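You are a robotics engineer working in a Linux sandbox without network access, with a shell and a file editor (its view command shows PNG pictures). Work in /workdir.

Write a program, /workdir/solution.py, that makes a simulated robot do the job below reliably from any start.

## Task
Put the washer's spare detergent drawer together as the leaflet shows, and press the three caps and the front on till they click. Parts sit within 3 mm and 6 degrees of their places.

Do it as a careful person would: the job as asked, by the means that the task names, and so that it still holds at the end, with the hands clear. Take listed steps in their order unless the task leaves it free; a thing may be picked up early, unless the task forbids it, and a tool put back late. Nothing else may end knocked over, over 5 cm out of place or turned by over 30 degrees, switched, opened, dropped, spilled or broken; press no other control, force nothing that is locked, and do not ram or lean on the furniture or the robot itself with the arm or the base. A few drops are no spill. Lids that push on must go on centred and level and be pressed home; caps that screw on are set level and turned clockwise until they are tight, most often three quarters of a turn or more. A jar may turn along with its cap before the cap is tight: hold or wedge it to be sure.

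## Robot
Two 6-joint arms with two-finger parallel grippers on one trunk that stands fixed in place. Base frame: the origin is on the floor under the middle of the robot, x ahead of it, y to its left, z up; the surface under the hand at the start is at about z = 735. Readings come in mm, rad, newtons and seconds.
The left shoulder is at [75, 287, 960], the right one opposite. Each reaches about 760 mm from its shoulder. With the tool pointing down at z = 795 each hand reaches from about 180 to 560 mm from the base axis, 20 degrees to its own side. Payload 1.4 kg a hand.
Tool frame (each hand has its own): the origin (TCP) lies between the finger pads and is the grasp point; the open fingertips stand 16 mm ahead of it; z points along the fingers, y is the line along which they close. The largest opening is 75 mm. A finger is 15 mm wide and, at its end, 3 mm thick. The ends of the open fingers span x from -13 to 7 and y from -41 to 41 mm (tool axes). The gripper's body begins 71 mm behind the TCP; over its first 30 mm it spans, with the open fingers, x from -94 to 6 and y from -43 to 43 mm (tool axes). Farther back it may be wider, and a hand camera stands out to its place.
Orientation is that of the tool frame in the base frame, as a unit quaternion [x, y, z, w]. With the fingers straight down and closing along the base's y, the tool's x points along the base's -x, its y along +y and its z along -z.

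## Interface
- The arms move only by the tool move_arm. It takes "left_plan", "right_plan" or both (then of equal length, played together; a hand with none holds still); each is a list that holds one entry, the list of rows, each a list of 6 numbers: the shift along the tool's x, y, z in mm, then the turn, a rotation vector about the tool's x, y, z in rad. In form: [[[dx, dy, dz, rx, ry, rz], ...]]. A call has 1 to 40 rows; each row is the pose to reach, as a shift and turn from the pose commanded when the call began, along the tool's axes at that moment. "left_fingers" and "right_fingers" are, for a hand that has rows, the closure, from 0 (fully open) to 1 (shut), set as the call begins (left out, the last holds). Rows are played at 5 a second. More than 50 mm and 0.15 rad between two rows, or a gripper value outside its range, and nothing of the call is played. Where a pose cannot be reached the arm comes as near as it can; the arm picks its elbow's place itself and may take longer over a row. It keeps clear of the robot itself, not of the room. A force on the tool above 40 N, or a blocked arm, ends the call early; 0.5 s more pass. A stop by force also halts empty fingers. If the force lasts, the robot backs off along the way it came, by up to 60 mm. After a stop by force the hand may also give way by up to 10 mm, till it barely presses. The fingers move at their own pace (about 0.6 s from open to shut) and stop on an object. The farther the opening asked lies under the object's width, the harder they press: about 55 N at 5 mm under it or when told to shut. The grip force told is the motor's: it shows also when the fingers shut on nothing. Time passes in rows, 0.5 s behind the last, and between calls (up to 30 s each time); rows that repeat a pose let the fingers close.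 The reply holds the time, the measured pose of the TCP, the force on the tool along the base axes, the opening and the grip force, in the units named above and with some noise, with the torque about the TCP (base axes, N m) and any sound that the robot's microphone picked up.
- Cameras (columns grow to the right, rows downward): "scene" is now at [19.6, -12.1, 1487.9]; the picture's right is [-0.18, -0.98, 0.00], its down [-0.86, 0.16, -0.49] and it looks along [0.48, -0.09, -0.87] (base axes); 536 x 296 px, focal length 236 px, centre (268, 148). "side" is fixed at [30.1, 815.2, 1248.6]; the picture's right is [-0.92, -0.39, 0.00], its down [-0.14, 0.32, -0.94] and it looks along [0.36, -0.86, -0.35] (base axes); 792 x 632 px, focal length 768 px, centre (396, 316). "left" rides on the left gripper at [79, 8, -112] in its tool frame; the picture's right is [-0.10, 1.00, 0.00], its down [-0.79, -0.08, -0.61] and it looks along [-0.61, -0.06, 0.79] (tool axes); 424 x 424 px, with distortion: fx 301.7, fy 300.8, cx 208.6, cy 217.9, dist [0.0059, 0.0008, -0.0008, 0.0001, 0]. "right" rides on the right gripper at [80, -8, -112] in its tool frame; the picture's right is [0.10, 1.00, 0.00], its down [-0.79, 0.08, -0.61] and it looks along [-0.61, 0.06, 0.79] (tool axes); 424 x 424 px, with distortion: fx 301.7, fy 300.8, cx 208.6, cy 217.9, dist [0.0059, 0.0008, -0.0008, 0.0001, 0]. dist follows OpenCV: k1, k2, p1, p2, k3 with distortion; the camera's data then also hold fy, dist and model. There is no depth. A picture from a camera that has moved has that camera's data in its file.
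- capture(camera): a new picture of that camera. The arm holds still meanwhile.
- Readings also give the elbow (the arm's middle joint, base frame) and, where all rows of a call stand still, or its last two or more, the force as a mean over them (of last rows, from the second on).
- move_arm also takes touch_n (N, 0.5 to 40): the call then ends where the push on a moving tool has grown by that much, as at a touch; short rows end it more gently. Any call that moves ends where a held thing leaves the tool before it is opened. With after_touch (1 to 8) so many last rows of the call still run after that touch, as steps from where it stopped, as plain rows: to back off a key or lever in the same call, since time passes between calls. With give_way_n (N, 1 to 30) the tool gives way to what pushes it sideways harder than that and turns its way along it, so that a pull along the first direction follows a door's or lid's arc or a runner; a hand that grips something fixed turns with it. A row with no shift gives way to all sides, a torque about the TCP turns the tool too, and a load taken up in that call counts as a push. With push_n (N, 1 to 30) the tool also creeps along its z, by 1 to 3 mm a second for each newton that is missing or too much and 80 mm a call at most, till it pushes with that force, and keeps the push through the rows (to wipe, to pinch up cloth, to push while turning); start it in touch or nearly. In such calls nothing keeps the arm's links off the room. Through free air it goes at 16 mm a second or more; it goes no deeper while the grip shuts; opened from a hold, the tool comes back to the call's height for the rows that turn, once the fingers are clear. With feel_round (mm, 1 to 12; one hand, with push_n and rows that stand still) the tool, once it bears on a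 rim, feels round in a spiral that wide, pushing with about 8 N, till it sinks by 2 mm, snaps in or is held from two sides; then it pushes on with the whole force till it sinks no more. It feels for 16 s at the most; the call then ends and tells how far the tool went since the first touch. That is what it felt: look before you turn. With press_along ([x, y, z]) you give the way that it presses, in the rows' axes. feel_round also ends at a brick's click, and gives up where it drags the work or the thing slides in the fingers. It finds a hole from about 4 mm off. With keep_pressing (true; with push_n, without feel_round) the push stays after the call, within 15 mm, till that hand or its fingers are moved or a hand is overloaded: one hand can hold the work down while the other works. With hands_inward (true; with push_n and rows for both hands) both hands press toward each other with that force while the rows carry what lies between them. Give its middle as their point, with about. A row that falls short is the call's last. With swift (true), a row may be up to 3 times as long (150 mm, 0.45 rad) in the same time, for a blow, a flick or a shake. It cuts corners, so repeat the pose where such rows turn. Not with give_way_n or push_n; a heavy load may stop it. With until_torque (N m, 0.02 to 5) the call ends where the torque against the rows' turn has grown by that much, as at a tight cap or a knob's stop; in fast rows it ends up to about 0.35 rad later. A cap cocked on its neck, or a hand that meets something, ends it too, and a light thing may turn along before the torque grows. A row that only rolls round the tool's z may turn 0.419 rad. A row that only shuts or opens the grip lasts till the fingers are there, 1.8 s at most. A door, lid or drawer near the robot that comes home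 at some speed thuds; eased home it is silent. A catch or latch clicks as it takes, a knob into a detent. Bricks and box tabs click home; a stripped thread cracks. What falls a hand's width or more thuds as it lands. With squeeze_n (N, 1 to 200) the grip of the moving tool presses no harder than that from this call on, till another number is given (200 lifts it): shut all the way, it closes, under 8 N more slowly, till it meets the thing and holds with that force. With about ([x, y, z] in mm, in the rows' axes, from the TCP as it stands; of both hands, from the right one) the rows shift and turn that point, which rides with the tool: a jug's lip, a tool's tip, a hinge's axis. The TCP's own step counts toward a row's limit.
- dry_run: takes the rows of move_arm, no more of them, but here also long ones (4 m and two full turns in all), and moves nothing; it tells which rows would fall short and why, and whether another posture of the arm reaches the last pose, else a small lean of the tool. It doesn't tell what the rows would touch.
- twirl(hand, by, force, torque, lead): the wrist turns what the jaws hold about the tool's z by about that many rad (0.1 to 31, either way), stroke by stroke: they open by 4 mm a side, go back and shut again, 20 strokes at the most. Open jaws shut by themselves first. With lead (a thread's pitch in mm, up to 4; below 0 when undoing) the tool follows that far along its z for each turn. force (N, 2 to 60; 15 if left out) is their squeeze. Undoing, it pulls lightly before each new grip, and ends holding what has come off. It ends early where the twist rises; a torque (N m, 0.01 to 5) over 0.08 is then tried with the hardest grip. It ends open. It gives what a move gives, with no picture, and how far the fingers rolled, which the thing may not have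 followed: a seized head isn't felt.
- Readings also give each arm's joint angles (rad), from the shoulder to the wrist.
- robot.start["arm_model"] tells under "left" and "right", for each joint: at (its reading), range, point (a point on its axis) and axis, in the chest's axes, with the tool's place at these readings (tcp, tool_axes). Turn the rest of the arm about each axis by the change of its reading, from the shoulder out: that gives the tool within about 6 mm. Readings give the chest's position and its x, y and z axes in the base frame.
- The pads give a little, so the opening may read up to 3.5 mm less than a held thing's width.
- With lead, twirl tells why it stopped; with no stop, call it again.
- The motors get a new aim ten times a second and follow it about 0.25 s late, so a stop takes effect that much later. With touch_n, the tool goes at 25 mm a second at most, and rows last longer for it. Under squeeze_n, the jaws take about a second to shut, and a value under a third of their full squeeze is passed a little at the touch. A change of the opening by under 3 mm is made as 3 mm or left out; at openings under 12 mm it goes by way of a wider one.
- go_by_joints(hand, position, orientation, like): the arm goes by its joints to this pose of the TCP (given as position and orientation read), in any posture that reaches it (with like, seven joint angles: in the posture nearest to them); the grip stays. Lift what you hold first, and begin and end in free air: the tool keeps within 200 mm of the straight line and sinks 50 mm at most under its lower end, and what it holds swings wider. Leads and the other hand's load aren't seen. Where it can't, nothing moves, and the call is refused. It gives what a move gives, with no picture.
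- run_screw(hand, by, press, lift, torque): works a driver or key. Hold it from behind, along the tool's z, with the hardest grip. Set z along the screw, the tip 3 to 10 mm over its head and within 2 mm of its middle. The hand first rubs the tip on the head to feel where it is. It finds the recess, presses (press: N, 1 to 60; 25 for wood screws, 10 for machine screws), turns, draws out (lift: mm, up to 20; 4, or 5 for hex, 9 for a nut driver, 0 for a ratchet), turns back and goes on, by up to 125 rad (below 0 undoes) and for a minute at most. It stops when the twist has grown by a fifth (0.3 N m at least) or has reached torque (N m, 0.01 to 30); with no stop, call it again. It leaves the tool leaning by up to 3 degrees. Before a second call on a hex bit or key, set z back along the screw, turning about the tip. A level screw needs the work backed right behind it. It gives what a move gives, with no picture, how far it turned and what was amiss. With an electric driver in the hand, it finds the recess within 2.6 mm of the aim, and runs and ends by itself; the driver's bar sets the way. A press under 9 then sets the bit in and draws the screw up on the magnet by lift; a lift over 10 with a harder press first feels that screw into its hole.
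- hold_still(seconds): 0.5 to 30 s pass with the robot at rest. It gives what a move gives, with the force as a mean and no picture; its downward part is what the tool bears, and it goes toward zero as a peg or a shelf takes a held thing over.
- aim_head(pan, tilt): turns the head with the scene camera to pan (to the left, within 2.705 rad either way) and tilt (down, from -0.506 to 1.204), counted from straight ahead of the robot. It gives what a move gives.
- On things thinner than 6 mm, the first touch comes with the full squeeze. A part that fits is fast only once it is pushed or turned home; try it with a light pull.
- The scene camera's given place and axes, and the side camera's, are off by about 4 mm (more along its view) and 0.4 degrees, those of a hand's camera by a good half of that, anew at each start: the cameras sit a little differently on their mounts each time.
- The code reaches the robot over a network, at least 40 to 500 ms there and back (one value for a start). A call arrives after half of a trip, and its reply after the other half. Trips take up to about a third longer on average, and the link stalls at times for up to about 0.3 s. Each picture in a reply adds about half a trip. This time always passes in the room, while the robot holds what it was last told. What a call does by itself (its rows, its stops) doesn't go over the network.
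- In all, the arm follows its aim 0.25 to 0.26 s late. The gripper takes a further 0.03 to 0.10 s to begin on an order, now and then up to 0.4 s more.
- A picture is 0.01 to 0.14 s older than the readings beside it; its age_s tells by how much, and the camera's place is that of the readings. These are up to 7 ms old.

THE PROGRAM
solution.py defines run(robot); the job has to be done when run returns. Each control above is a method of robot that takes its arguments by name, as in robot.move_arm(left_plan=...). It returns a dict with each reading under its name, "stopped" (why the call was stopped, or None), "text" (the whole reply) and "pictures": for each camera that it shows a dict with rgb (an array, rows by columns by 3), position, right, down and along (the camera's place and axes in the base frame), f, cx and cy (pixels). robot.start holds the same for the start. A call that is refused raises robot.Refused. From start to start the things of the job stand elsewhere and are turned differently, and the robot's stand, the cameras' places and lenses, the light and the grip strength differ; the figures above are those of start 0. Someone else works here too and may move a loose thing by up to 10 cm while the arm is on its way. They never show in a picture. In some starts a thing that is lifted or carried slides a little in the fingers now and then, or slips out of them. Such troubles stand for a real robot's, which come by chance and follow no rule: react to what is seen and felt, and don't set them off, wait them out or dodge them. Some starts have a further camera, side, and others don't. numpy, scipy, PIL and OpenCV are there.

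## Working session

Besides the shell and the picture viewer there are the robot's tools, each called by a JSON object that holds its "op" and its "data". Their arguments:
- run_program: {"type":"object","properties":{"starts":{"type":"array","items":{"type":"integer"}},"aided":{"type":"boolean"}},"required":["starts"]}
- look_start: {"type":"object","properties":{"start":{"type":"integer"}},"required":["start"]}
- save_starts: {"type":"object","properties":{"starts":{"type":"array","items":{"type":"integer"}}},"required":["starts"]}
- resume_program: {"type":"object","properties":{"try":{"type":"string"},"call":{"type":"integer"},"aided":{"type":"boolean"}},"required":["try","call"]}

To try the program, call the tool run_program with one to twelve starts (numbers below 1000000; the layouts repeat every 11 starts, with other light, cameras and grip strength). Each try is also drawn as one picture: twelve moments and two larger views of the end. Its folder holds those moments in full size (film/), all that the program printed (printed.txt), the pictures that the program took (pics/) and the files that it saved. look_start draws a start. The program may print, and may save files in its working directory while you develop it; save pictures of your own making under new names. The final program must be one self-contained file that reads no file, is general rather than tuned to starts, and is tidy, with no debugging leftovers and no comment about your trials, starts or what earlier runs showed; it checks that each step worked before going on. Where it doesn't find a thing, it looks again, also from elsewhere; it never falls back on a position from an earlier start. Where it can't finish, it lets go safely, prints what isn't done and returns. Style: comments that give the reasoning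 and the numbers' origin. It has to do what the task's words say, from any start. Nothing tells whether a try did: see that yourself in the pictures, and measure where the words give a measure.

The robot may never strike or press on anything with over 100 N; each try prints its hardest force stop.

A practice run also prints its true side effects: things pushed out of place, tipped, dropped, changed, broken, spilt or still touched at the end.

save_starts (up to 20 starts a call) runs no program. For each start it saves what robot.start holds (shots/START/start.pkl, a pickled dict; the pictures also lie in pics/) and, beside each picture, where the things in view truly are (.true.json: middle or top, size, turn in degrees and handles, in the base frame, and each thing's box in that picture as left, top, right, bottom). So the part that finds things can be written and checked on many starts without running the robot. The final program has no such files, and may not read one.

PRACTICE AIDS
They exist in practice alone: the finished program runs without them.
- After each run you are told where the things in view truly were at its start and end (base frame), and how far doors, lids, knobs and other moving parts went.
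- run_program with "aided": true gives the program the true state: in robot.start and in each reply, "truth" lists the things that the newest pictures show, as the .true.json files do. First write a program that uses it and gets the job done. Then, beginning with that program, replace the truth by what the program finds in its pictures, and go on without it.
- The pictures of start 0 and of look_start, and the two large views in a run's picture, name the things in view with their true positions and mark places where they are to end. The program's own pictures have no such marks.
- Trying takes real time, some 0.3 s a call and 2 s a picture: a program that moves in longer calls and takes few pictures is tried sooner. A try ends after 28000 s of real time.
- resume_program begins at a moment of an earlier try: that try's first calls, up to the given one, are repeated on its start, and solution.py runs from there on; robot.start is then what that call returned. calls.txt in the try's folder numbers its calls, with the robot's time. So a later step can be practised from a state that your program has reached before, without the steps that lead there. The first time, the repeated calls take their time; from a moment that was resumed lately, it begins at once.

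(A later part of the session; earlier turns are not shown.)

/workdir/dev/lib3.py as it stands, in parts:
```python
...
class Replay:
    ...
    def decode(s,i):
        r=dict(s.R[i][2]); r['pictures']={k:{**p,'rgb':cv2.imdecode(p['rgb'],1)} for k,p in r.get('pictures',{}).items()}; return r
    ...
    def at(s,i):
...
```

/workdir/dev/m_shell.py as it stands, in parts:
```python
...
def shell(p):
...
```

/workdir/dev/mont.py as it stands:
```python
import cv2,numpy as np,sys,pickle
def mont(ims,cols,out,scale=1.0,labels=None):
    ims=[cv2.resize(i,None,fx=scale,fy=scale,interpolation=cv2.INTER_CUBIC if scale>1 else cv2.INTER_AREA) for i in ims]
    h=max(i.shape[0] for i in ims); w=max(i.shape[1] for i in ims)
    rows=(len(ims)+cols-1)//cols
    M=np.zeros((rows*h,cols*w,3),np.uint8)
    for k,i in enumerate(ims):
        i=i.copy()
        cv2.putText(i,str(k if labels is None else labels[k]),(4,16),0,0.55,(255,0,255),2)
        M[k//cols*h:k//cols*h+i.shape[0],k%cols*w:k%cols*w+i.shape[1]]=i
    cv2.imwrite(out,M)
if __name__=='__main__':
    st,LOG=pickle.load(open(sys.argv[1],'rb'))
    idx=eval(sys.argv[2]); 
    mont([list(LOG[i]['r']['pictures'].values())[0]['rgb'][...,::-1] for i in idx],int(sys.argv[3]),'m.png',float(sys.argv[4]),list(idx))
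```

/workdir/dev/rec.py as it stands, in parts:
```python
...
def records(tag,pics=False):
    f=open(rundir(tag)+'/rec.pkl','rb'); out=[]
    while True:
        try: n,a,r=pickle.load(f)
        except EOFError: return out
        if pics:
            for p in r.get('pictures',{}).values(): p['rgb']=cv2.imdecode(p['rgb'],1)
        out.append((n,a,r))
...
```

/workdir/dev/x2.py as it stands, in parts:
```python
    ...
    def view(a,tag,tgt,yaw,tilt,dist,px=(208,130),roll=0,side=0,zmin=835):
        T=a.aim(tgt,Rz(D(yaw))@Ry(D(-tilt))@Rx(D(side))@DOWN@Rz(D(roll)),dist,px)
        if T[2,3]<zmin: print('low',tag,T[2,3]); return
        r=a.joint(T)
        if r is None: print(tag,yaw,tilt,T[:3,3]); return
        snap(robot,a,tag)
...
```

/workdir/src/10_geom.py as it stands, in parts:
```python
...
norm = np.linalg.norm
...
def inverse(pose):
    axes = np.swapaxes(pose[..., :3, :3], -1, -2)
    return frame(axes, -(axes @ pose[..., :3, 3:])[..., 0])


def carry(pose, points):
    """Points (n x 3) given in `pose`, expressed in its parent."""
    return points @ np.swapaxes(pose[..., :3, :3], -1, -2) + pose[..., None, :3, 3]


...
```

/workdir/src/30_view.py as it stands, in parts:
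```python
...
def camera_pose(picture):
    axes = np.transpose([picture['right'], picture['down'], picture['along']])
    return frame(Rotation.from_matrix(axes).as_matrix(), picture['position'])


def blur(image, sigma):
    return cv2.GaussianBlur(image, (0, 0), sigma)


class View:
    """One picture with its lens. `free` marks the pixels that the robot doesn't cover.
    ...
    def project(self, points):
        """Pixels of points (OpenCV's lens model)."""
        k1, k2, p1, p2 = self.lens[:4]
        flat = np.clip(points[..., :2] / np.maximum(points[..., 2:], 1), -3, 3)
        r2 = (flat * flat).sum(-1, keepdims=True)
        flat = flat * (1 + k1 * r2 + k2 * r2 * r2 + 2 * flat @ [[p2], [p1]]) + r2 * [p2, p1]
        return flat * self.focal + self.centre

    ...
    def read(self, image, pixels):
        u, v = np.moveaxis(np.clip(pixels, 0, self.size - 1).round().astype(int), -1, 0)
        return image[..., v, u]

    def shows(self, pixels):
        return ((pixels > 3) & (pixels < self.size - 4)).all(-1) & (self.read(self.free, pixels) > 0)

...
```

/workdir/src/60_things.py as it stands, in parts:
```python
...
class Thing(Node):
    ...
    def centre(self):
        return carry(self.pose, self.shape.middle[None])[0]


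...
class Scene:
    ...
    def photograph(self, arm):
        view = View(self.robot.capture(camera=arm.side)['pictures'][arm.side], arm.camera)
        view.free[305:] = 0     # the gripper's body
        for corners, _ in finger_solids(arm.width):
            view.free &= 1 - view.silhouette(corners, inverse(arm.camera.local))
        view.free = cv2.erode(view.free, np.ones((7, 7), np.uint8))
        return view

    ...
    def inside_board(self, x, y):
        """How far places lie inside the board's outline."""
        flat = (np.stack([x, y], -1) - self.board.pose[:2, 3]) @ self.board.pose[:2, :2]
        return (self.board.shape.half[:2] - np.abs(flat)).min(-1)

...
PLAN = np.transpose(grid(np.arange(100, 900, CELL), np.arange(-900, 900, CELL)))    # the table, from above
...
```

View /workdir/m0.png

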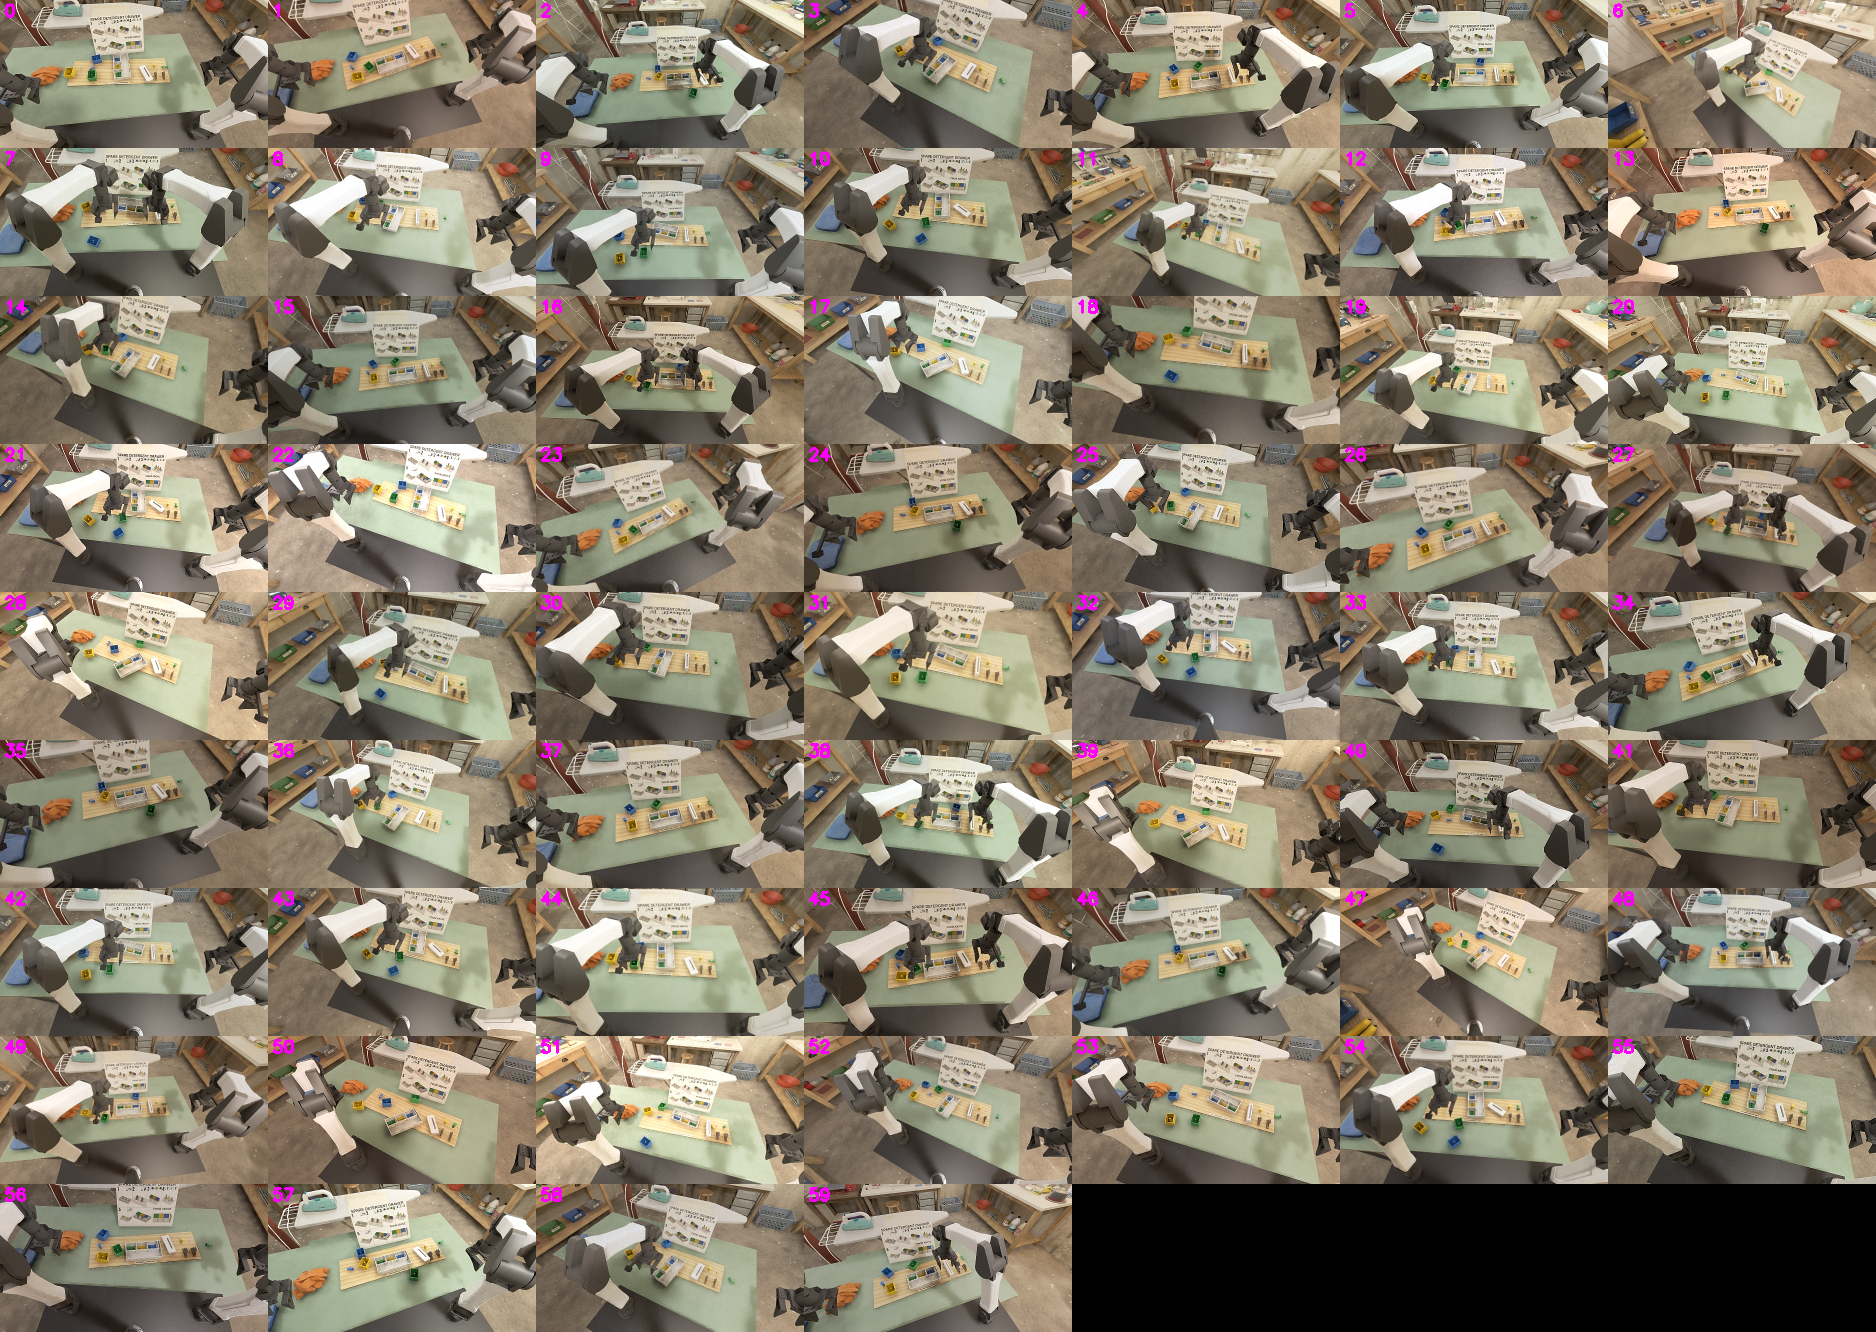

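View /workdir/m1.png

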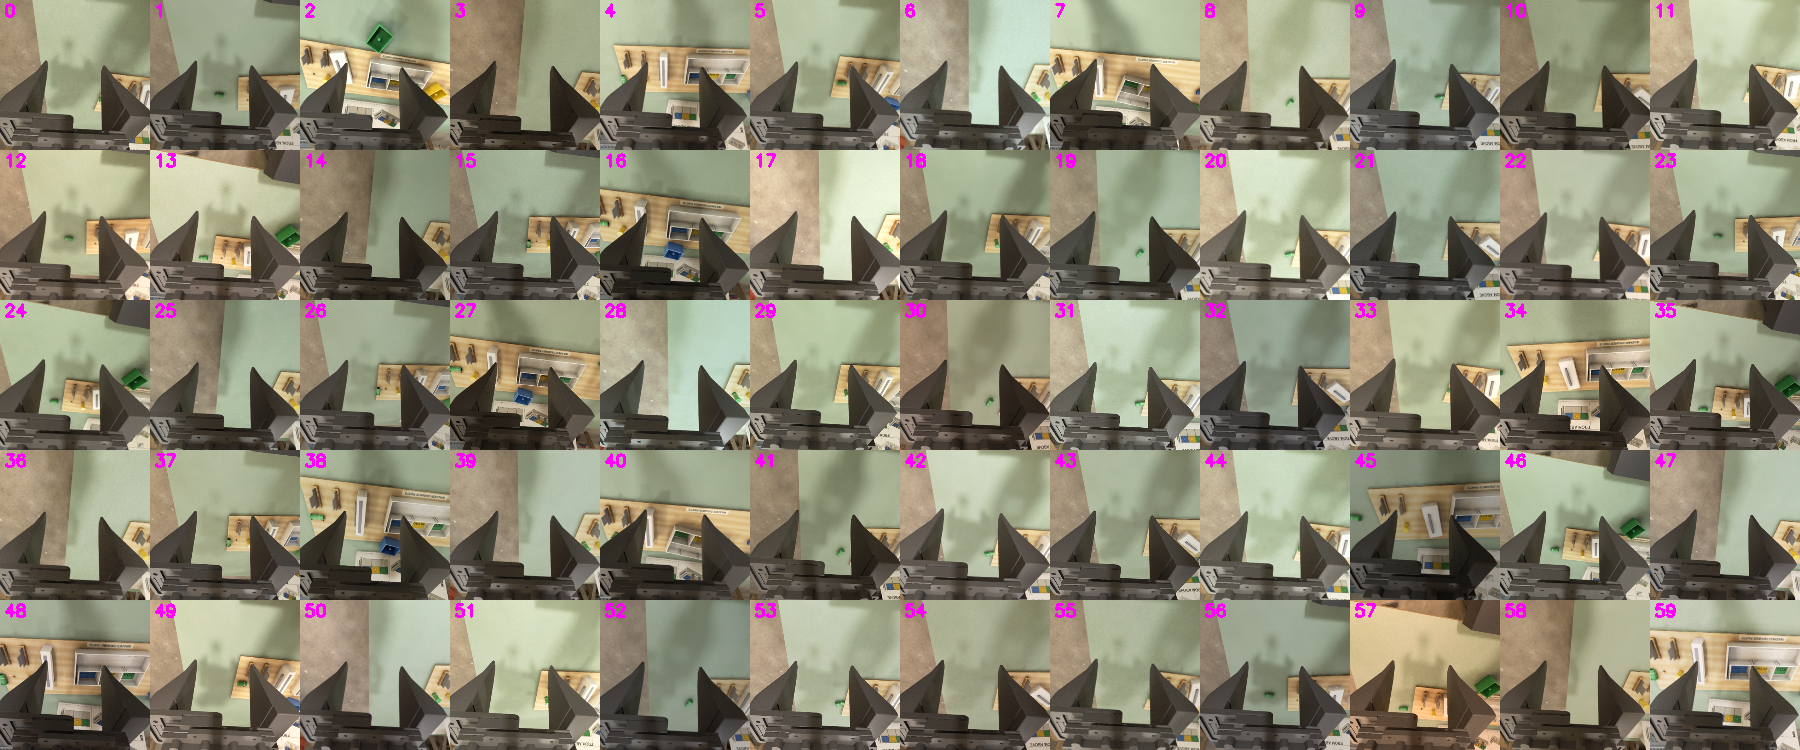

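```bash
cd /workdir/dev; cat > t28.py <<'EOF'
from lib3 import *
def lg(c): l=np.log(c+20); return np.array([l[0]-l[1],l[2]-l[1],l[1]])
def est(view,cam):
    cells=PLAN[(PLAN[:,0]>200)&(PLAN[:,0]<650)&(np.abs(PLAN[:,1])<450)]
    px=view.project(carry(inverse(cam),np.insert(cells,2,735.,1)))
    c=view.read(blur(view.image,2).transpose(2,0,1),px[view.shows(px)]).T
    r=c[:,0]/c[:,1]; c=c[r<np.percentile(r,30)]
    return np.median(c,0),len(c)
for tag in ['15:11','15:14','15:18','16:22','16:29']:
    rp=Replay(tag); out={'left':[],'right':[]}
    for i in list(rp.snaps)[::2]:
        arm,_=rp.at(i); sc=rp.scene; v=sc.photograph(arm)
        pts=np.insert(PLAN,2,735.,1); ok=((sc.top>20)&(sc.room>30)).ravel()&(sc.inside_board(*PLAN.T)<-20)&(norm(PLAN-sc.shell.centre[:2],axis=1)>170)&(PLAN[:,0]>220)
        loc=carry(inverse(arm.camera.pose),pts[ok]); px=v.project(loc); m=v.shows(px)&(loc[:,2]>50)
        if m.sum()>200: out[arm.side].append(lg(np.median(v.read(v.image.transpose(2,0,1),px[m]).T,0)))
    for k,(i,(n,a,r)) in enumerate((i,x) for i,x in enumerate(rp.R[:9]) if x[0]=='capture'):
        p=rp.decode(i)['pictures'][a['camera']]; v=View(p)
        if a['camera']!='scene': v.free[200:]=0
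        c,n=est(v,camera_pose(p)); o=np.array(out.get(a['camera'],[[0,0,0]]))
        print(tag,a['camera'],lg(c),n,'|',len(o),np.median(o,0),o.std(0).round(3))
print('training')
E={'left':[],'right':[],'scene':[]}
for d in sorted(glob.glob('/workdir/runs/01[156]_*')):
    R=records('%d:%s'%(int(d.split('/')[-1][:3]),d.split('start')[1]))[:9]
    for n,a,r in R:
        if n=='capture':
            p=dict(r['pictures'][a['camera']]); p['rgb']=cv2.imdecode(p['rgb'],1); v=View(p)
            if a['camera']!='scene': v.free[200:]=0
            c,n=est(v,camera_pose(p)); E[a['camera']].append([*lg(c),n,*c])
np.set_printoptions(precision=3)
for k,e in E.items(): e=np.array(e); print(k,len(e),e.mean(0),e.std(0)[:3],e.min(0)[:4],e.max(0)[:3])
EOF
export OMP_NUM_THREADS=1; python3 t28.py
```

```text
15:11 left [-0.07 -0.15  5.36] 1369 | 12 [-0.06 -0.15  5.3 ] [0.01 0.02 0.1 ]
15:11 right [-0.08 -0.14  5.24] 1632 | 11 [-0.07 -0.14  5.34] [0.   0.01 0.07]
15:11 scene [-0.09 -0.12  5.17] 4779 | 1 [0. 0. 0.] [0. 0. 0.]
15:14 left [-0.07 -0.17  5.32] 828 | 35 [-0.06 -0.18  5.19] [0.04 0.07 0.09]
15:14 right [-0.06 -0.17  5.26] 481 | 19 [-0.06 -0.17  5.17] [0.01 0.01 0.13]
15:14 scene [-0.04 -0.18  5.25] 4779 | 1 [0. 0. 0.] [0. 0. 0.]
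15:18 left [-0.08 -0.13  5.29] 1629 | 51 [-0.08 -0.12  5.26] [0.02 0.05 0.13]
15:18 right [-0.07 -0.13  5.29] 890 | 49 [-0.07 -0.12  5.29] [0.01 0.02 0.1 ]
15:18 scene [-0.11 -0.1   5.33] 4779 | 1 [0. 0. 0.] [0. 0. 0.]
16:22 left [-0.06 -0.13  5.25] 802 | 13 [-0.03 -0.17  5.2 ] [0.04 0.02 0.09]
16:22 right [-0.04 -0.18  5.16] 515 | 10 [-0.04 -0.18  5.12] [0.05 0.05 0.07]
16:22 scene [-0.08 -0.16  5.18] 4779 | 1 [0. 0. 0.] [0. 0. 0.]
16:29 left [-0.1  -0.07  5.16] 1609 | 41 [-0.09 -0.1   5.01] [0.02 0.01 0.09]
16:29 right [-0.06 -0.12  5.26] 899 | 8 [-0.05 -0.11  5.18] [0.03 0.02 0.05]
16:29 scene [-0.07 -0.09  5.38] 4779 | 1 [0. 0. 0.] [0. 0. 0.]
training
left 30 [  -0.061   -0.147    5.26  1162.433  161.762  173.142  146.805] [0.018 0.027 0.082] [ -0.099  -0.195   5.067 133.   ] [-0.024 -0.074  5.48 ]
right 30 [ -0.047  -0.159   5.281 819.    168.41  177.289 148.509] [0.023 0.029 0.08 ] [ -0.089  -0.204   5.11  294.   ] [ 0.014 -0.08   5.455]
scene 30 [  -0.056   -0.15     5.25  4778.933  161.467  171.996  145.634] [0.025 0.028 0.124] [  -0.115   -0.191    4.787 4778.   ] [ 0.009 -0.094  5.422]
```

```bash
cd /workdir && wc -l src/* && cat src/10_geom* src/20_shape* src/25_parts*
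```

```text
   111 src/10_geom.py
    78 src/20_shape.py
    49 src/25_parts.py
   249 src/30_view.py
    88 src/40_belief.py
   302 src/50_arm.py
   553 src/60_things.py
   269 src/70_plan.py
   520 src/80_job.py
  2219 total
import copy
import itertools
from collections import namedtuple
from functools import cached_property, lru_cache, partial

import cv2
import numpy as np
from numpy.lib.stride_tricks import sliding_window_view
from scipy.linalg import block_diag
from scipy.spatial import ConvexHull
from scipy.spatial.transform import Rotation

cv2.setNumThreads(1)

# ---------------------------------------------------------------- geometry
# Poses are 4 x 4 matrices in mm; all helpers take stacks of them as well.

DEG = np.pi / 180
X, Y, Z = EYE = np.eye(3)
DOWN = np.diag([-1., 1., -1.])      # tool axes with the fingers straight down
norm = np.linalg.norm


def turn(v):
    """Rotation matrices of rotation vectors (Rodrigues' formula)."""
    v = np.asarray(v, float)
    a = norm(v, axis=-1)[..., None, None] / np.pi
    k = np.zeros(v.shape + (3,))
    k[..., (2, 0, 1), (1, 2, 0)] = v
    k[..., (1, 2, 0), (2, 0, 1)] = -v
    return EYE + np.sinc(a) * k + 0.5 * np.sinc(a / 2) ** 2 * k @ k


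def rx(angle):
    return turn(np.multiply.outer(angle, EYE[0]))


def ry(angle):
    return turn(np.multiply.outer(angle, EYE[1]))


def rz(angle):
    return turn(np.multiply.outer(angle, EYE[2]))


def frame(axes=EYE, place=(0, 0, 0)):
    pose = np.zeros(np.broadcast_shapes(np.shape(axes)[:-2], np.shape(place)[:-1]) + (4, 4))
    pose[..., :3, :3], pose[..., :3, 3], pose[..., 3, 3] = axes, place, 1
    return pose


def shift(x=0., y=0., z=0.):
    return frame(place=(x, y, z))


def inverse(pose):
    axes = np.swapaxes(pose[..., :3, :3], -1, -2)
    return frame(axes, -(axes @ pose[..., :3, 3:])[..., 0])


def carry(pose, points):
    """Points (n x 3) given in `pose`, expressed in its parent."""
    return points @ np.swapaxes(pose[..., :3, :3], -1, -2) + pose[..., None, :3, 3]


def to_pose(step):
    """Pose of a six-vector: shift, then rotation vector."""
    step = np.asarray(step, float)
    return frame(turn(step[..., 3:]), step[..., :3])


def to_step(pose):
    spin = Rotation.from_matrix(pose[..., :3, :3].reshape(-1, 3, 3)).as_rotvec()
    return np.concatenate([pose[..., :3, 3], spin.reshape(pose.shape[:-2] + (3,))], -1)


def adjoint(pose):
    """Maps a small step in `pose` to the same motion as a step in its parent."""
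    out = np.kron(np.eye(2), pose[:3, :3])
    out[:3, 3:] = np.cross(pose[:3, 3], pose[:3, :3].T).T
    return out


def between(a, b, share):
    """Poses on the straight way from a to b."""
    return a @ to_pose(np.multiply.outer(share, to_step(inverse(a) @ b)))


def close(a, b, way, degrees):
    """Whether two poses differ by less than this many mm and degrees."""
    return norm(to_step(inverse(a) @ b) / np.repeat((way, degrees * DEG), 3)) < 1


def unit(v):
    return v / np.maximum(norm(v, axis=-1, keepdims=True), 1e-9)


def align(a, b):
    """The smallest rotation that turns direction a into direction b."""
    axis = np.cross(a, b)
    return turn(unit(axis) * np.arctan2(norm(axis), np.dot(a, b)))


def ranked(entries):
    """Entries that begin with a score, the best first."""
    return sorted(entries, key=lambda entry: -entry[0])


def grid(*axes):
    """All combinations of the given values, one array for each axis."""
    return [a.ravel() for a in np.meshgrid(*axes, indexing='ij')]


# ------------------------------------------------------------------ shapes

TABLE, WOOD, WHITE, GREY, GREEN, YELLOW, BLUE, PRINT = range(8)


def box(x0, x1, y0, y1, z0, z1):
    return np.transpose(grid((x0, x1), (y0, y1), (z0, z1))).astype(float)


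def drum(radius, z0, z1):
    """An upright cylinder as a prism of 24 sides, true to 0.4 % of its radius."""
    angle, z = grid(np.arange(24) * 15 * DEG, (z0, z1))
    return np.c_[1.004 * radius * np.c_[np.cos(angle), np.sin(angle)], z]


def chamfered(x0, x1, y0, y1, z0, z1, c):
    """A box with its edges cut off at 45 degrees, to stand for a rounded one."""
    return np.vstack([box(*np.add((x0, x1, y0, y1, z0, z1), np.kron(c * (1 - axis), (1, -1))))
                      for axis in EYE])


class Shape:
    """A union of convex solids, given as (corners, colour), with points on its edges."""

    def __init__(self, solids, spacing=3., creases=True):
        planes, marks = [], []
        for corners, _ in solids:
            hull = ConvexHull(corners)
            planes.append(np.unique(hull.equations.round(6), axis=0))
            for face, k in itertools.product(range(len(hull.simplices)), range(3)):
                other = hull.neighbors[face, k]
                n1, n2 = hull.equations[[face, other], :3]
                a, b = corners[np.delete(hull.simplices[face], k)]
                if other > face and n1 @ n2 < 0.9999 and norm(b - a) > 1:
                    count = max(1, round(norm(b - a) / spacing))
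                    marks += [(a + (i + 0.5) / count * (b - a), (b - a) / count, n1, n2)
                              for i in range(count)]
        self.colours = np.array([colour for _, colour in solids])
        self.planes = np.vstack(planes).astype(np.float32)
        self.first = np.cumsum([0] + [len(p) for p in planes[:-1]])
        self.boxes = [((c.max(0) + c.min(0)) / 2, np.ptp(c, axis=0) / 2) for c, _ in solids]
        corners = np.vstack([c for c, _ in solids])
        self.corners = corners[ConvexHull(corners).vertices]
        self.middle = (corners.max(0) + corners.min(0)) / 2
        self.half = np.ptp(corners, axis=0) / 2
        # An edge shows only where both of its faces lie open to the air.
        point, step, n1, n2 = np.swapaxes(marks, 0, 1)
        cosine = (n1 * n2).sum(1, keepdims=True)
        bare = ~(self.holds(point + 0.1 * (n1 + unit(cosine * n1 - n2)))
                 | self.holds(point + 0.1 * (n2 + unit(cosine * n2 - n1))))
        self.point, self.step, self.n1, self.n2 = point[bare], step[bare], n1[bare], n2[bare]
        self.sharp = (cosine[bare, 0] < 0.5) & creases

    def holds(self, points):
        depth = points @ self.planes[:, :3].T + self.planes[:, 3]
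        return (np.maximum.reduceat(depth, self.first, axis=1) < 0).any(1)

    def hit(self, eye, rays):
        """Where each ray (of length 1) first enters a solid, and that solid's colour."""
        slope = rays.astype(np.float32) @ self.planes[:, :3].T + np.float32(1e-12)
        way = -(self.planes @ np.append(eye, 1).astype(np.float32)) / slope
        enter = np.maximum.reduceat(np.where(slope < 0, way, -np.inf), self.first, axis=1)
        leave = np.minimum.reduceat(np.where(slope > 0, way, np.inf), self.first, axis=1)
        enter[(leave < enter + 0.2) | (leave < 0)] = np.inf
        return enter.min(1), self.colours[enter.argmin(1)]

    def outline(self, eye):
        """Numbers of the edge points in sight, and which of them lie on a rim, where one of the
        two faces is turned away. A round side shows only there."""
        rays = self.point - eye
        # A flat face seen at under 5 degrees mirrors what is behind it, and its far edges vanish.
        least = np.sin(5 * DEG) * self.sharp
        a, b = ((unit(rays) * normal).sum(1) < -least for normal in (self.n1, self.n2))
        seen = np.nonzero(np.where(self.sharp, a | b, a != b))[0]
        seen = seen[self.hit(eye, unit(rays[seen]))[0] > norm(rays[seen], axis=1) - 1]
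        return seen, (a != b)[seen]


# The parts' sizes were measured by fitting these solids to hand-camera pictures.
# Each has its origin in the middle of its underside.

POCKETS = {GREEN: -81., YELLOW: -6., BLUE: 69.}     # x in the shell, told by the floor labels
SLOTS = -54.2, 30.
FLOOR = 3.


def shell_solids():
    walls = [(-120, 120, -62.5, 62.5, 0, FLOOR), (-119, 108, -1, 2, 1, 35)]
    walls += [(-120, 120, y, y + 3, 0, 35) for y in (-62.5, 59.5)]
    walls += [(x, x + 3, -62.5, 62.5, 0, 35) for x in (-120, 117)]
    walls += [(x, x + 3, 1, 61, 1, 35) for x in (-45, 30, 105)]
    walls += [(x + side * 2.4, x + side * 4.4, y, y + 4.6, 1, 31.6)
              for x in SLOTS for side in (-1, 1) for y in (-60.5, -4.6)]
    labels = [(box(x - 30, x + 30, 8.75, 52.75, 1, 3.35), colour) for colour, x in POCKETS.items()]
    return [(box(*wall), WHITE) for wall in walls] + labels


def insert_solids(colour):
    solids = [box(-35.2, 35.2, -28, 28, 0, 3), drum(10, 1, 5.5), drum(4.5, 1, 38.8)]
    solids += [box(-35.2, 35.2, side * 25.2, side * 28, 0, 45.7) for side in (-1, 1)]
    solids += [box(side * 32.4, side * 35.2, -28, 28, 0, 45.7) for side in (-1, 1)]
    return [(solid, colour) for solid in solids]


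def cap_solids(colour):
    """A tube with a white ring round it, and a head with a rounded rim."""
    head = np.vstack([drum(11.8, 38.5, 40.9), drum(10.8, 40.9, 41.8)])
    return [(drum(8.75, 0, 12.5), colour), (drum(8.6, 1, 38), WHITE), (drum(8.75, 14.1, 39), colour), (head, colour)]


def front_solids():
    """A plate with a bridge, a tongue that hangs from it and two cheeks; a stripe and the handle."""
    body = [(-3.8, 13.3, -71.8, 71.8, 0, 52.7), (-13.3, 13.3, -71.8, 71.8, 33, 52.7),
            (-13.3, -9.3, -52.4, 52.4, 19.5, 35)]
    body += [(-13.3, 13.3, side * 64.2, side * 71.8, 0, 52.7) for side in (-1, 1)]
    return [(box(*part), WHITE) for part in body] + [
        (box(-4.1, 5.5, -60.3, 60.3, 52, 53), GREY), (chamfered(9, 20.7, -45, 45, 29.2, 38.8, 2), GREY)]


DIVIDER = [(box(-1.35, 1.35, -28.4, 28.4, 0, 31.7), GREY), (box(-1.35, 1.35, -14.7, 14.7, 1, 55.9), GREY)]
STAND = [(box(*part), WOOD) for side in (-1, 1) for part in (
    (side * 2.4, side * 7, -34.1, 34.1, 0, 11.5), (-7, 7, side * 29.3, side * 34.1, 0, 11.5))]
BOARD = [(box(-380, 380, -117.5, 117.5, 0, 9), WOOD)]
PEG = [(drum(4.5, 0, 12), WOOD)]
LEAFLET = [(box(0, 3, -215, 215, 0, 310), PRINT)]
```

```bash
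cd /workdir && cat src/30_view* src/40_belief*
```

```text
# ---------------------------------------------------------------- pictures

# For each colour: mean, spread and correlations of log(red/green), log(blue/green) and
# log(green), sampled from the cameras' pictures under varied light.
PALETTE = np.array([
    [-.04, -.17, 5.24, .026, .031, .15, -.3, -.1, .6], [.13, -.28, 5.30, .05, .065, .17, -.8, -.8, .6],
    [.06, -.10, 5.29, .033, .048, .20, -.7, -.5, .6], [.11, -.15, 4.75, .045, .05, .22, -.7, -.5, .4],
    [-.48, -.51, 4.80, .18, .12, .35, .8, .3, .3], [.22, -1.11, 5.0, .075, .31, .33, -.66, -.84, .36],
    [-.34, .32, 4.65, .13, .105, .33, -.86, .5, -.7]]).reshape(-1, 3, 3)
ALIKE = np.eye(PRINT + 1, PRINT, dtype=np.float32)
ALIKE[PRINT, WHITE:] = 1                            # the leaflet's pictures have all the parts' colours
ALIKE[WHITE, GREY] = ALIKE[GREY, WHITE] = 0.5       # white in shadow looks like grey in full light
BEARINGS = 10               # edge directions that the search tells apart
SCATTER = np.outer(np.arange(400), (0.754878, 0.569840)) % 1    # spread evenly over a square


def camera_pose(picture):
    axes = np.transpose([picture['right'], picture['down'], picture['along']])
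    return frame(Rotation.from_matrix(axes).as_matrix(), picture['position'])


def blur(image, sigma):
    return cv2.GaussianBlur(image, (0, 0), sigma)


class View:
    """One picture with its lens. `free` marks the pixels that the robot doesn't cover.

    Poses are in the camera's frame; `others` are (shape, pose) of things that may hide one.
    """

    def __init__(self, picture, camera=None):
        self.camera = camera
        self.focal = np.array([picture['f'], picture.get('fy', picture['f'])])
        self.centre = np.array([picture['cx'], picture['cy']]) - 0.5
        self.lens = picture.get('dist', np.zeros(5))
        self.image = blur(picture['rgb'].astype(np.float32), 0.5)
        self.size = np.array(self.image.shape[1::-1])
        self.free = np.ones(self.image.shape[:2], np.uint8)
        self.worth = np.ones(self.image.shape[:2], np.float32)      # what an edge counts for at each pixel

    def toned_down(self, colours, edges=0.):
        """A copy in which these shares of the colours and edges don't count."""
        view = copy.copy(self)
        view.colours, view.contours = self.colours * (1 - colours), self.contours * (1 - edges)
        view.worth = self.worth - edges
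        return view

    def project(self, points):
        """Pixels of points (OpenCV's lens model)."""
        k1, k2, p1, p2 = self.lens[:4]
        flat = np.clip(points[..., :2] / np.maximum(points[..., 2:], 1), -3, 3)
        r2 = (flat * flat).sum(-1, keepdims=True)
        flat = flat * (1 + k1 * r2 + k2 * r2 * r2 + 2 * flat @ [[p2], [p1]]) + r2 * [p2, p1]
        return flat * self.focal + self.centre

    def ray(self, pixels):
        rays = np.insert((pixels - self.centre) / self.focal, 2, 1, axis=-1)
        rays[..., :2] += (pixels - self.project(rays)) / self.focal
        return unit(rays)

    def read(self, image, pixels):
        u, v = np.moveaxis(np.clip(pixels, 0, self.size - 1).round().astype(int), -1, 0)
        return image[..., v, u]

    def shows(self, pixels):
        return ((pixels > 3) & (pixels < self.size - 4)).all(-1) & (self.read(self.free, pixels) > 0)

    def silhouette(self, corners, pose):
        mask = np.zeros_like(self.free)
        outline = cv2.convexHull(self.project(carry(pose, corners)).round().astype(np.int32))
        return cv2.fillConvexPoly(mask, outline, 1)

    @cached_property
    def colours(self):
        """For each colour, the chance that a pixel has it (Student's t, 5 degrees of freedom)."""
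        logs = np.log(self.image + 20) @ np.float32([[1, 0, 0], [-1, -1, 1], [0, 1, 0]])
        chances = []
        for mean, spread, (a, b, c) in PALETTE:
            root = np.linalg.cholesky(np.outer(spread, spread) * [[1, a, b], [a, 1, c], [b, c, 1]])
            far = (logs - np.float32(mean)) @ np.float32(np.linalg.inv(root).T)
            chances.append((1 + (far * far).sum(-1) / 5) ** -4 / np.float32(root.diagonal().prod()))
        # The added 1 stands for all colours that aren't in the palette.
        return np.array(chances) / (sum(chances) + 1) * self.free

    @cached_property
    def contours(self):
        """For each direction, how much of an edge (0 to 1) runs by a pixel."""
        du, dv = (cv2.Sobel(self.image, -1, *order, scale=1 / 8) for order in ((1, 0), (0, 1)))
        uu, uv, vv = (du * du).sum(-1), (du * dv).sum(-1), (dv * dv).sum(-1)
        maps = []
        for angle in np.arange(BEARINGS) * np.pi / BEARINGS:
            c, s = float(np.cos(angle)), float(np.sin(angle))
            across = np.abs(c * c * uu + 2 * c * s * uv + s * s * vv)
            clean = np.sqrt(across) - 1.5 * np.sqrt(np.abs(uu + vv - across))
            maps.append(blur(np.clip(clean / 12, 0, 1) * self.free, 0.8))
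        return np.array(maps)

    def unhidden(self, points, others):
        clear = np.ones(len(points), bool)
        for other, where in others:
            way = other.hit(inverse(where)[:3, 3], unit(points) @ where[:3, :3])[0]
            clear &= way > norm(points, axis=1) - 3
        return clear

    def edges(self, shape, pose, others=()):
        """Points, lengths, pixels and picture normals of the shape's edges in sight, and for
        each 1 or -1 if its normal points out of or into the shape, 0 at a crease."""
        seen, rim = shape.outline(inverse(pose)[:3, 3])
        points = carry(pose, shape.point[seen])
        pixels = self.project(points)
        along = self.project(points + unit(shape.step[seen]) @ pose[:3, :3].T) - pixels
        # An edge that points at the camera has no direction in the picture.
        keep = self.shows(pixels) & (norm(along, axis=1) * points[:, 2] > 0.3 * self.focal[0])
        keep[keep] = self.unhidden(points[keep], others)
        normals = unit(along[keep])[:, ::-1] * (-1, 1)
        seen, pixels = seen[keep], pixels[keep]
        beside = self.project(carry(pose, (shape.point + shape.n1 + shape.n2)[seen])) - pixels
        outward = np.sign((beside * normals).sum(1)) * rim[keep]
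        return shape.point[seen], norm(shape.step[seen], axis=1), pixels, normals, outward

    def render(self, things):
        """The colour that each pixel would have with only these (shape, pose) on the table, and
        which pixels would lie on or next to an edge."""
        colours, depth = np.full(self.free.shape, TABLE, np.uint8), np.full(self.free.shape, 1e4, np.float32)
        for shape, pose in things:
            inside = np.argwhere(self.silhouette(shape.corners, pose))
            for some in np.array_split(inside, 1 + len(inside) // 5000):
                way, colour = shape.hit(inverse(pose)[:3, 3], self.ray(some[:, ::-1]) @ pose[:3, :3])
                nearer = way < depth[tuple(some.T)]
                depth[tuple(some[nearer].T)], colours[tuple(some[nearer].T)] = way[nearer], colour[nearer]
        # Across a square crease the depth bends by a pixel's width or more.
        edges = (np.abs(cv2.Laplacian(depth, -1)) > 0.6 * depth / self.focal[0]) | (cv2.Laplacian(colours, -1) > 0)
        return colours, cv2.dilate(edges.astype(np.float32), np.ones((3, 3)))

    def faces(self, shape, pose, others=()):
        """Pixels spread over the shape's faces in sight, their colours, and the share of it that
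        shows; 25000 pixels count as the whole."""
        outline = self.project(carry(pose, shape.corners))
        framed = np.clip(outline, 0, self.size)
        pixels = framed.min(0) + SCATTER * np.ptp(framed, axis=0)
        rays = self.ray(pixels)
        way, colours = shape.hit(inverse(pose)[:3, 3], rays @ pose[:3, :3])
        keep = np.isfinite(way) & self.shows(pixels)
        keep[keep] = self.unhidden(rays[keep] * way[keep, None], others)
        area = keep.mean() * np.ptp(framed, axis=0).prod()
        whole = np.isfinite(way).mean() * np.ptp(outline, axis=0).prod()
        return pixels[keep], colours[keep], area / np.clip(whole, 1, 25000)

    def agreement(self, shape, pose, others=()):
        """How well (0 to 1) the picture has the shape's colours where the shape would be."""
        pixels, wanted, _ = self.faces(shape, pose, others)
        return (self.read(self.colours, pixels).T * ALIKE[wanted]).sum() / max(len(pixels), 1)

    def plainness(self, shape, pose, others=()):
        """How free of stray edges (0 to 1) the picture is where the shape's faces would be. A change
        of brightness by 1 % a pixel is shading, one by 5 % an edge."""
        pixels = self.faces(shape, pose, others)[0]
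        light = np.log(self.image.sum(-1) + 60)
        slope = np.hypot(*(cv2.Sobel(light, -1, *order, scale=1 / 8) for order in ((1, 0), (0, 1))))
        stray = np.clip((slope - 0.01) / 0.04, 0, 1) * (1 - self.render([(shape, pose), *others])[1])
        return np.exp(-2 * self.read(stray, pixels).mean()) if len(pixels) else 0.

    def marking(self, shape, pose, others=()):
        """How plainly (0 to 1) the shape's grey is darker than its white; a third darker is plain."""
        pixels, wanted, _ = self.faces(shape, pose, others)
        white, grey = (self.read(self.image[..., 1], pixels[wanted == colour]) for colour in (WHITE, GREY))
        if min(len(white), len(grey)) < 3:
            return 0.4
        return np.clip(3 * (np.median(white) + 20) / (np.median(grey) + 20) - 3, 0, 1)

    def slide(self, shape, poses, reach, others=(), leeway=0):
        """Slides each pose over the picture, by up to `reach` pixels, to where its colours and
        edges suit best; an edge may be `leeway` pixels off. Gives (score, pose), the best first."""
        stride = 1 + reach // 20
        reach -= reach % stride
        contours = [blur(cv2.dilate(layer, np.ones((leeway + 1,) * 2)), leeway / 2 + 0.1) for layer in self.contours]
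        maps = np.concatenate([np.tensordot(ALIKE, self.colours, 1), contours])
        maps = np.pad(maps, ((0, 0), (reach, reach), (reach, reach)))
        windows = sliding_window_view(maps, (2 * reach + 1,) * 2, (1, 2))[..., ::stride, ::stride]
        found = []
        for pose in poses:
            rims, normals = self.edges(shape, pose, others)[2:4]
            pixels, wanted, _ = self.faces(shape, pose, others)
            if min(len(rims), len(pixels)) < 6:
                continue
            bearings = np.round(np.arctan2(*normals.T[::-1]) / np.pi * BEARINGS).astype(int) % BEARINGS
            score = sum(windows[(layers, *spots.round().astype(int).T[::-1])].mean(0)
                        for layers, spots in ((wanted, pixels), (len(ALIKE) + bearings, rims)))
            move = np.array(np.unravel_index(score.argmax(), score.shape))[::-1] * stride - reach
            # Turned about the camera, a shape keeps its looks.
            swing = align(self.ray(pixels.mean(0)), self.ray(pixels.mean(0) + move))
            found.append((score.max(), frame(swing) @ pose))
        return ranked(found)

    def match(self, pixels, normals, reach):
        """The nearest strong edge across each point: its offset in pixels and a weight."""
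        steps = np.arange(-reach - 1.5, reach + 1.6, 0.5)
        lines = pixels[:, None] + steps[:, None] * normals[:, None]
        profile = 0
        for aside in (-1, 0, 1):
            where = (lines + aside * normals[:, None, ::-1] * (1, -1)).astype(np.float32)
            profile += cv2.remap(self.image, where, None, cv2.INTER_CUBIC,
                                 borderMode=cv2.BORDER_REPLICATE) / 3
        slope = norm(profile[:, 2:] - profile[:, :-2], axis=2)
        before, here, after = slope[:, :-2], slope[:, 1:-1], slope[:, 2:]
        # Grain gives slopes of up to 4 levels a pixel; 20 is a plain edge.
        strength = np.where((here > before) & (here >= after) & (here > 4), np.minimum(here / 20, 1), 0)
        strength = strength * self.read(self.worth, lines[:, 2:-2])
        offset = steps[2:-2] + 0.25 * (before - after) / np.minimum(before - 2 * here + after, -1e-6)
        best = (strength * np.exp(-0.5 * (steps[2:-2] / (0.6 * reach)) ** 2)).argmax(1)
        rows = np.arange(len(best))
        return np.where(strength[rows, best] > 0, offset[rows, best], 0), strength[rows, best]

    def fit(self, shape, pose, guess, spread, others=(), reaches=(4, 3, 2, 2)):
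        """Pulls a shape's edges onto the picture's, held by `guess` with covariance `spread`.

        Gives the pose, the share of edges that match and the edges' information matrix.
        """
        # Blur makes thin things look up to half a pixel stouter, which mustn't pass for nearness;
        # so the swelling of the outline is a seventh unknown.
        hold, swell = block_diag(np.linalg.inv(spread), 1 / 0.4 ** 2), 0.
        for reach in reaches:
            points, lengths, pixels, normals, outward = self.edges(shape, pose, others)
            if len(points) < 6:
                return guess, 0., np.zeros((6, 6))
            offset, strength = self.match(pixels, normals, reach)
            target = pixels + offset[:, None] * normals
            for _ in range(3):
                seen = carry(pose, points)
                miss = ((self.project(seen) - target) * normals).sum(1) + swell * outward
                pull = np.c_[normals, -(normals * seen[:, :2]).sum(1) / seen[:, 2]]
                pull = pull * self.focal[0] / seen[:, 2:] @ pose[:3, :3]
                slope = np.c_[pull, np.cross(points, pull), outward]
                # Neighbours err alike: 6 pixels of edge count as one reading good to 0.6.
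                weight = (strength * np.minimum(lengths * self.focal[0] / seen[:, 2] / 6, 1)
                          / 0.6 ** 2 / (1 + (miss / (0.3 * reach)) ** 2))
                information = slope.T @ (slope * weight[:, None])
                astray = np.append(to_step(inverse(guess) @ pose), swell)
                step = -np.linalg.solve(information + hold, slope.T @ (weight * miss) + hold @ astray)
                pose, swell = pose @ to_pose(step[:6]), swell + step[6]
        information = (information - np.outer(information[6], information[6]) / (information + hold)[6, 6])[:6, :6]
        self.swell = swell  # DEV
        # A long thing's short ends alone tell how far along it lies, so rare directions count more.
        lengths = lengths / np.sqrt((normals @ normals.T) ** 4 @ lengths)
        share = (strength * np.exp(-0.5 * (miss / 0.7) ** 2)) @ lengths / lengths.sum()
        return pose, share, information


# ------------------------------------------------------------------ belief

def spreads(shifts, degrees):
    """Standard deviations of a pose, from mm and degrees."""
    return np.r_[np.ones(3) * shifts, np.ones(3) * degrees * DEG]


class Belief:
    """One Kalman filter over the errors of the arms and cameras and the poses of the things.

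    The readings are off by up to 2 cm and 7 degrees and the fits leave under 1 mm, so
    everything is aimed by what the cameras see; the filter carries that from look to look.
    """

    def __init__(self):
        self.covariance = np.zeros((0, 0))
        self.members = []

    def enrol(self, member, spread):
        first = len(self.covariance)
        self.covariance = block_diag(self.covariance, np.diag(spread ** 2))
        self.members.append(member)
        return np.arange(first, first + len(spread))

    def loosen(self, entries, covariance, afresh=False):
        if afresh:
            self.covariance[entries] = self.covariance[:, entries] = 0
        self.covariance[np.ix_(entries, entries)] += covariance

    def learn(self, slope, spread, step, information):
        """Takes in a fit that moved a pose by `step` from its forecast (covariance `spread`)."""
        gain = self.covariance @ slope.T @ np.linalg.inv(spread)
        left = np.linalg.inv(information + np.linalg.inv(spread))
        self.covariance -= gain @ (spread - left) @ gain.T
        self.covariance = (self.covariance + self.covariance.T) / 2
        for member in self.members:
            member.correct(gain[member.entries] @ step)


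class Node:
    """A pose that rides on a parent: an arm, another node, or None for the room."""

    def __init__(self, belief, parent=None, local=frame(), spread=np.zeros(6)):
        self.belief, self.parent, self.local = belief, parent, local
        self.entries = belief.enrol(self, spread)

    @property
    def pose(self):
        return self.parent.pose @ self.local if self.parent else self.local

    def slope(self):
        """How a small step of this pose depends on the filter's entries."""
        own = np.eye(len(self.belief.covariance))[self.entries]
        return own + adjoint(inverse(self.local)) @ self.parent.slope() if self.parent else own

    def correct(self, step):
        self.local = self.local @ to_pose(step)

    def seen_from(self, other):
        """This pose in another's frame, and its slope."""
        if other is None:
            return self.pose, self.slope()
        pose = inverse(other.pose) @ self.pose
        return pose, self.slope() - adjoint(inverse(pose)) @ other.slope()

    def attach(self, parent, symmetry=frame()):
        """Goes over to another parent, or to other axes of a symmetric thing, without moving."""
        pose, slope = self.seen_from(parent)
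        change = np.eye(slope.shape[1])
        change[self.entries] = adjoint(inverse(symmetry)) @ slope
        self.belief.covariance = change @ self.belief.covariance @ change.T
        self.parent, self.local = parent, pose @ symmetry

    def noise(self, spread, local=None):
        """Covariance of this pose for spreads given along the parent's axes. What rides on an
        arm pivots about the TCP, anything else about its own origin."""
        local = self.local if local is None else local
        change = adjoint(inverse(local if isinstance(self.parent, Arm) else frame(local[:3, :3])))
        return change @ np.diag(spread ** 2) @ change.T

    def loosen(self, spread):
        self.belief.loosen(self.entries, self.noise(spread))

    def put(self, parent, local, spread):
        self.parent, self.local = parent, local
        self.belief.loosen(self.entries, self.noise(spread), afresh=True)
```

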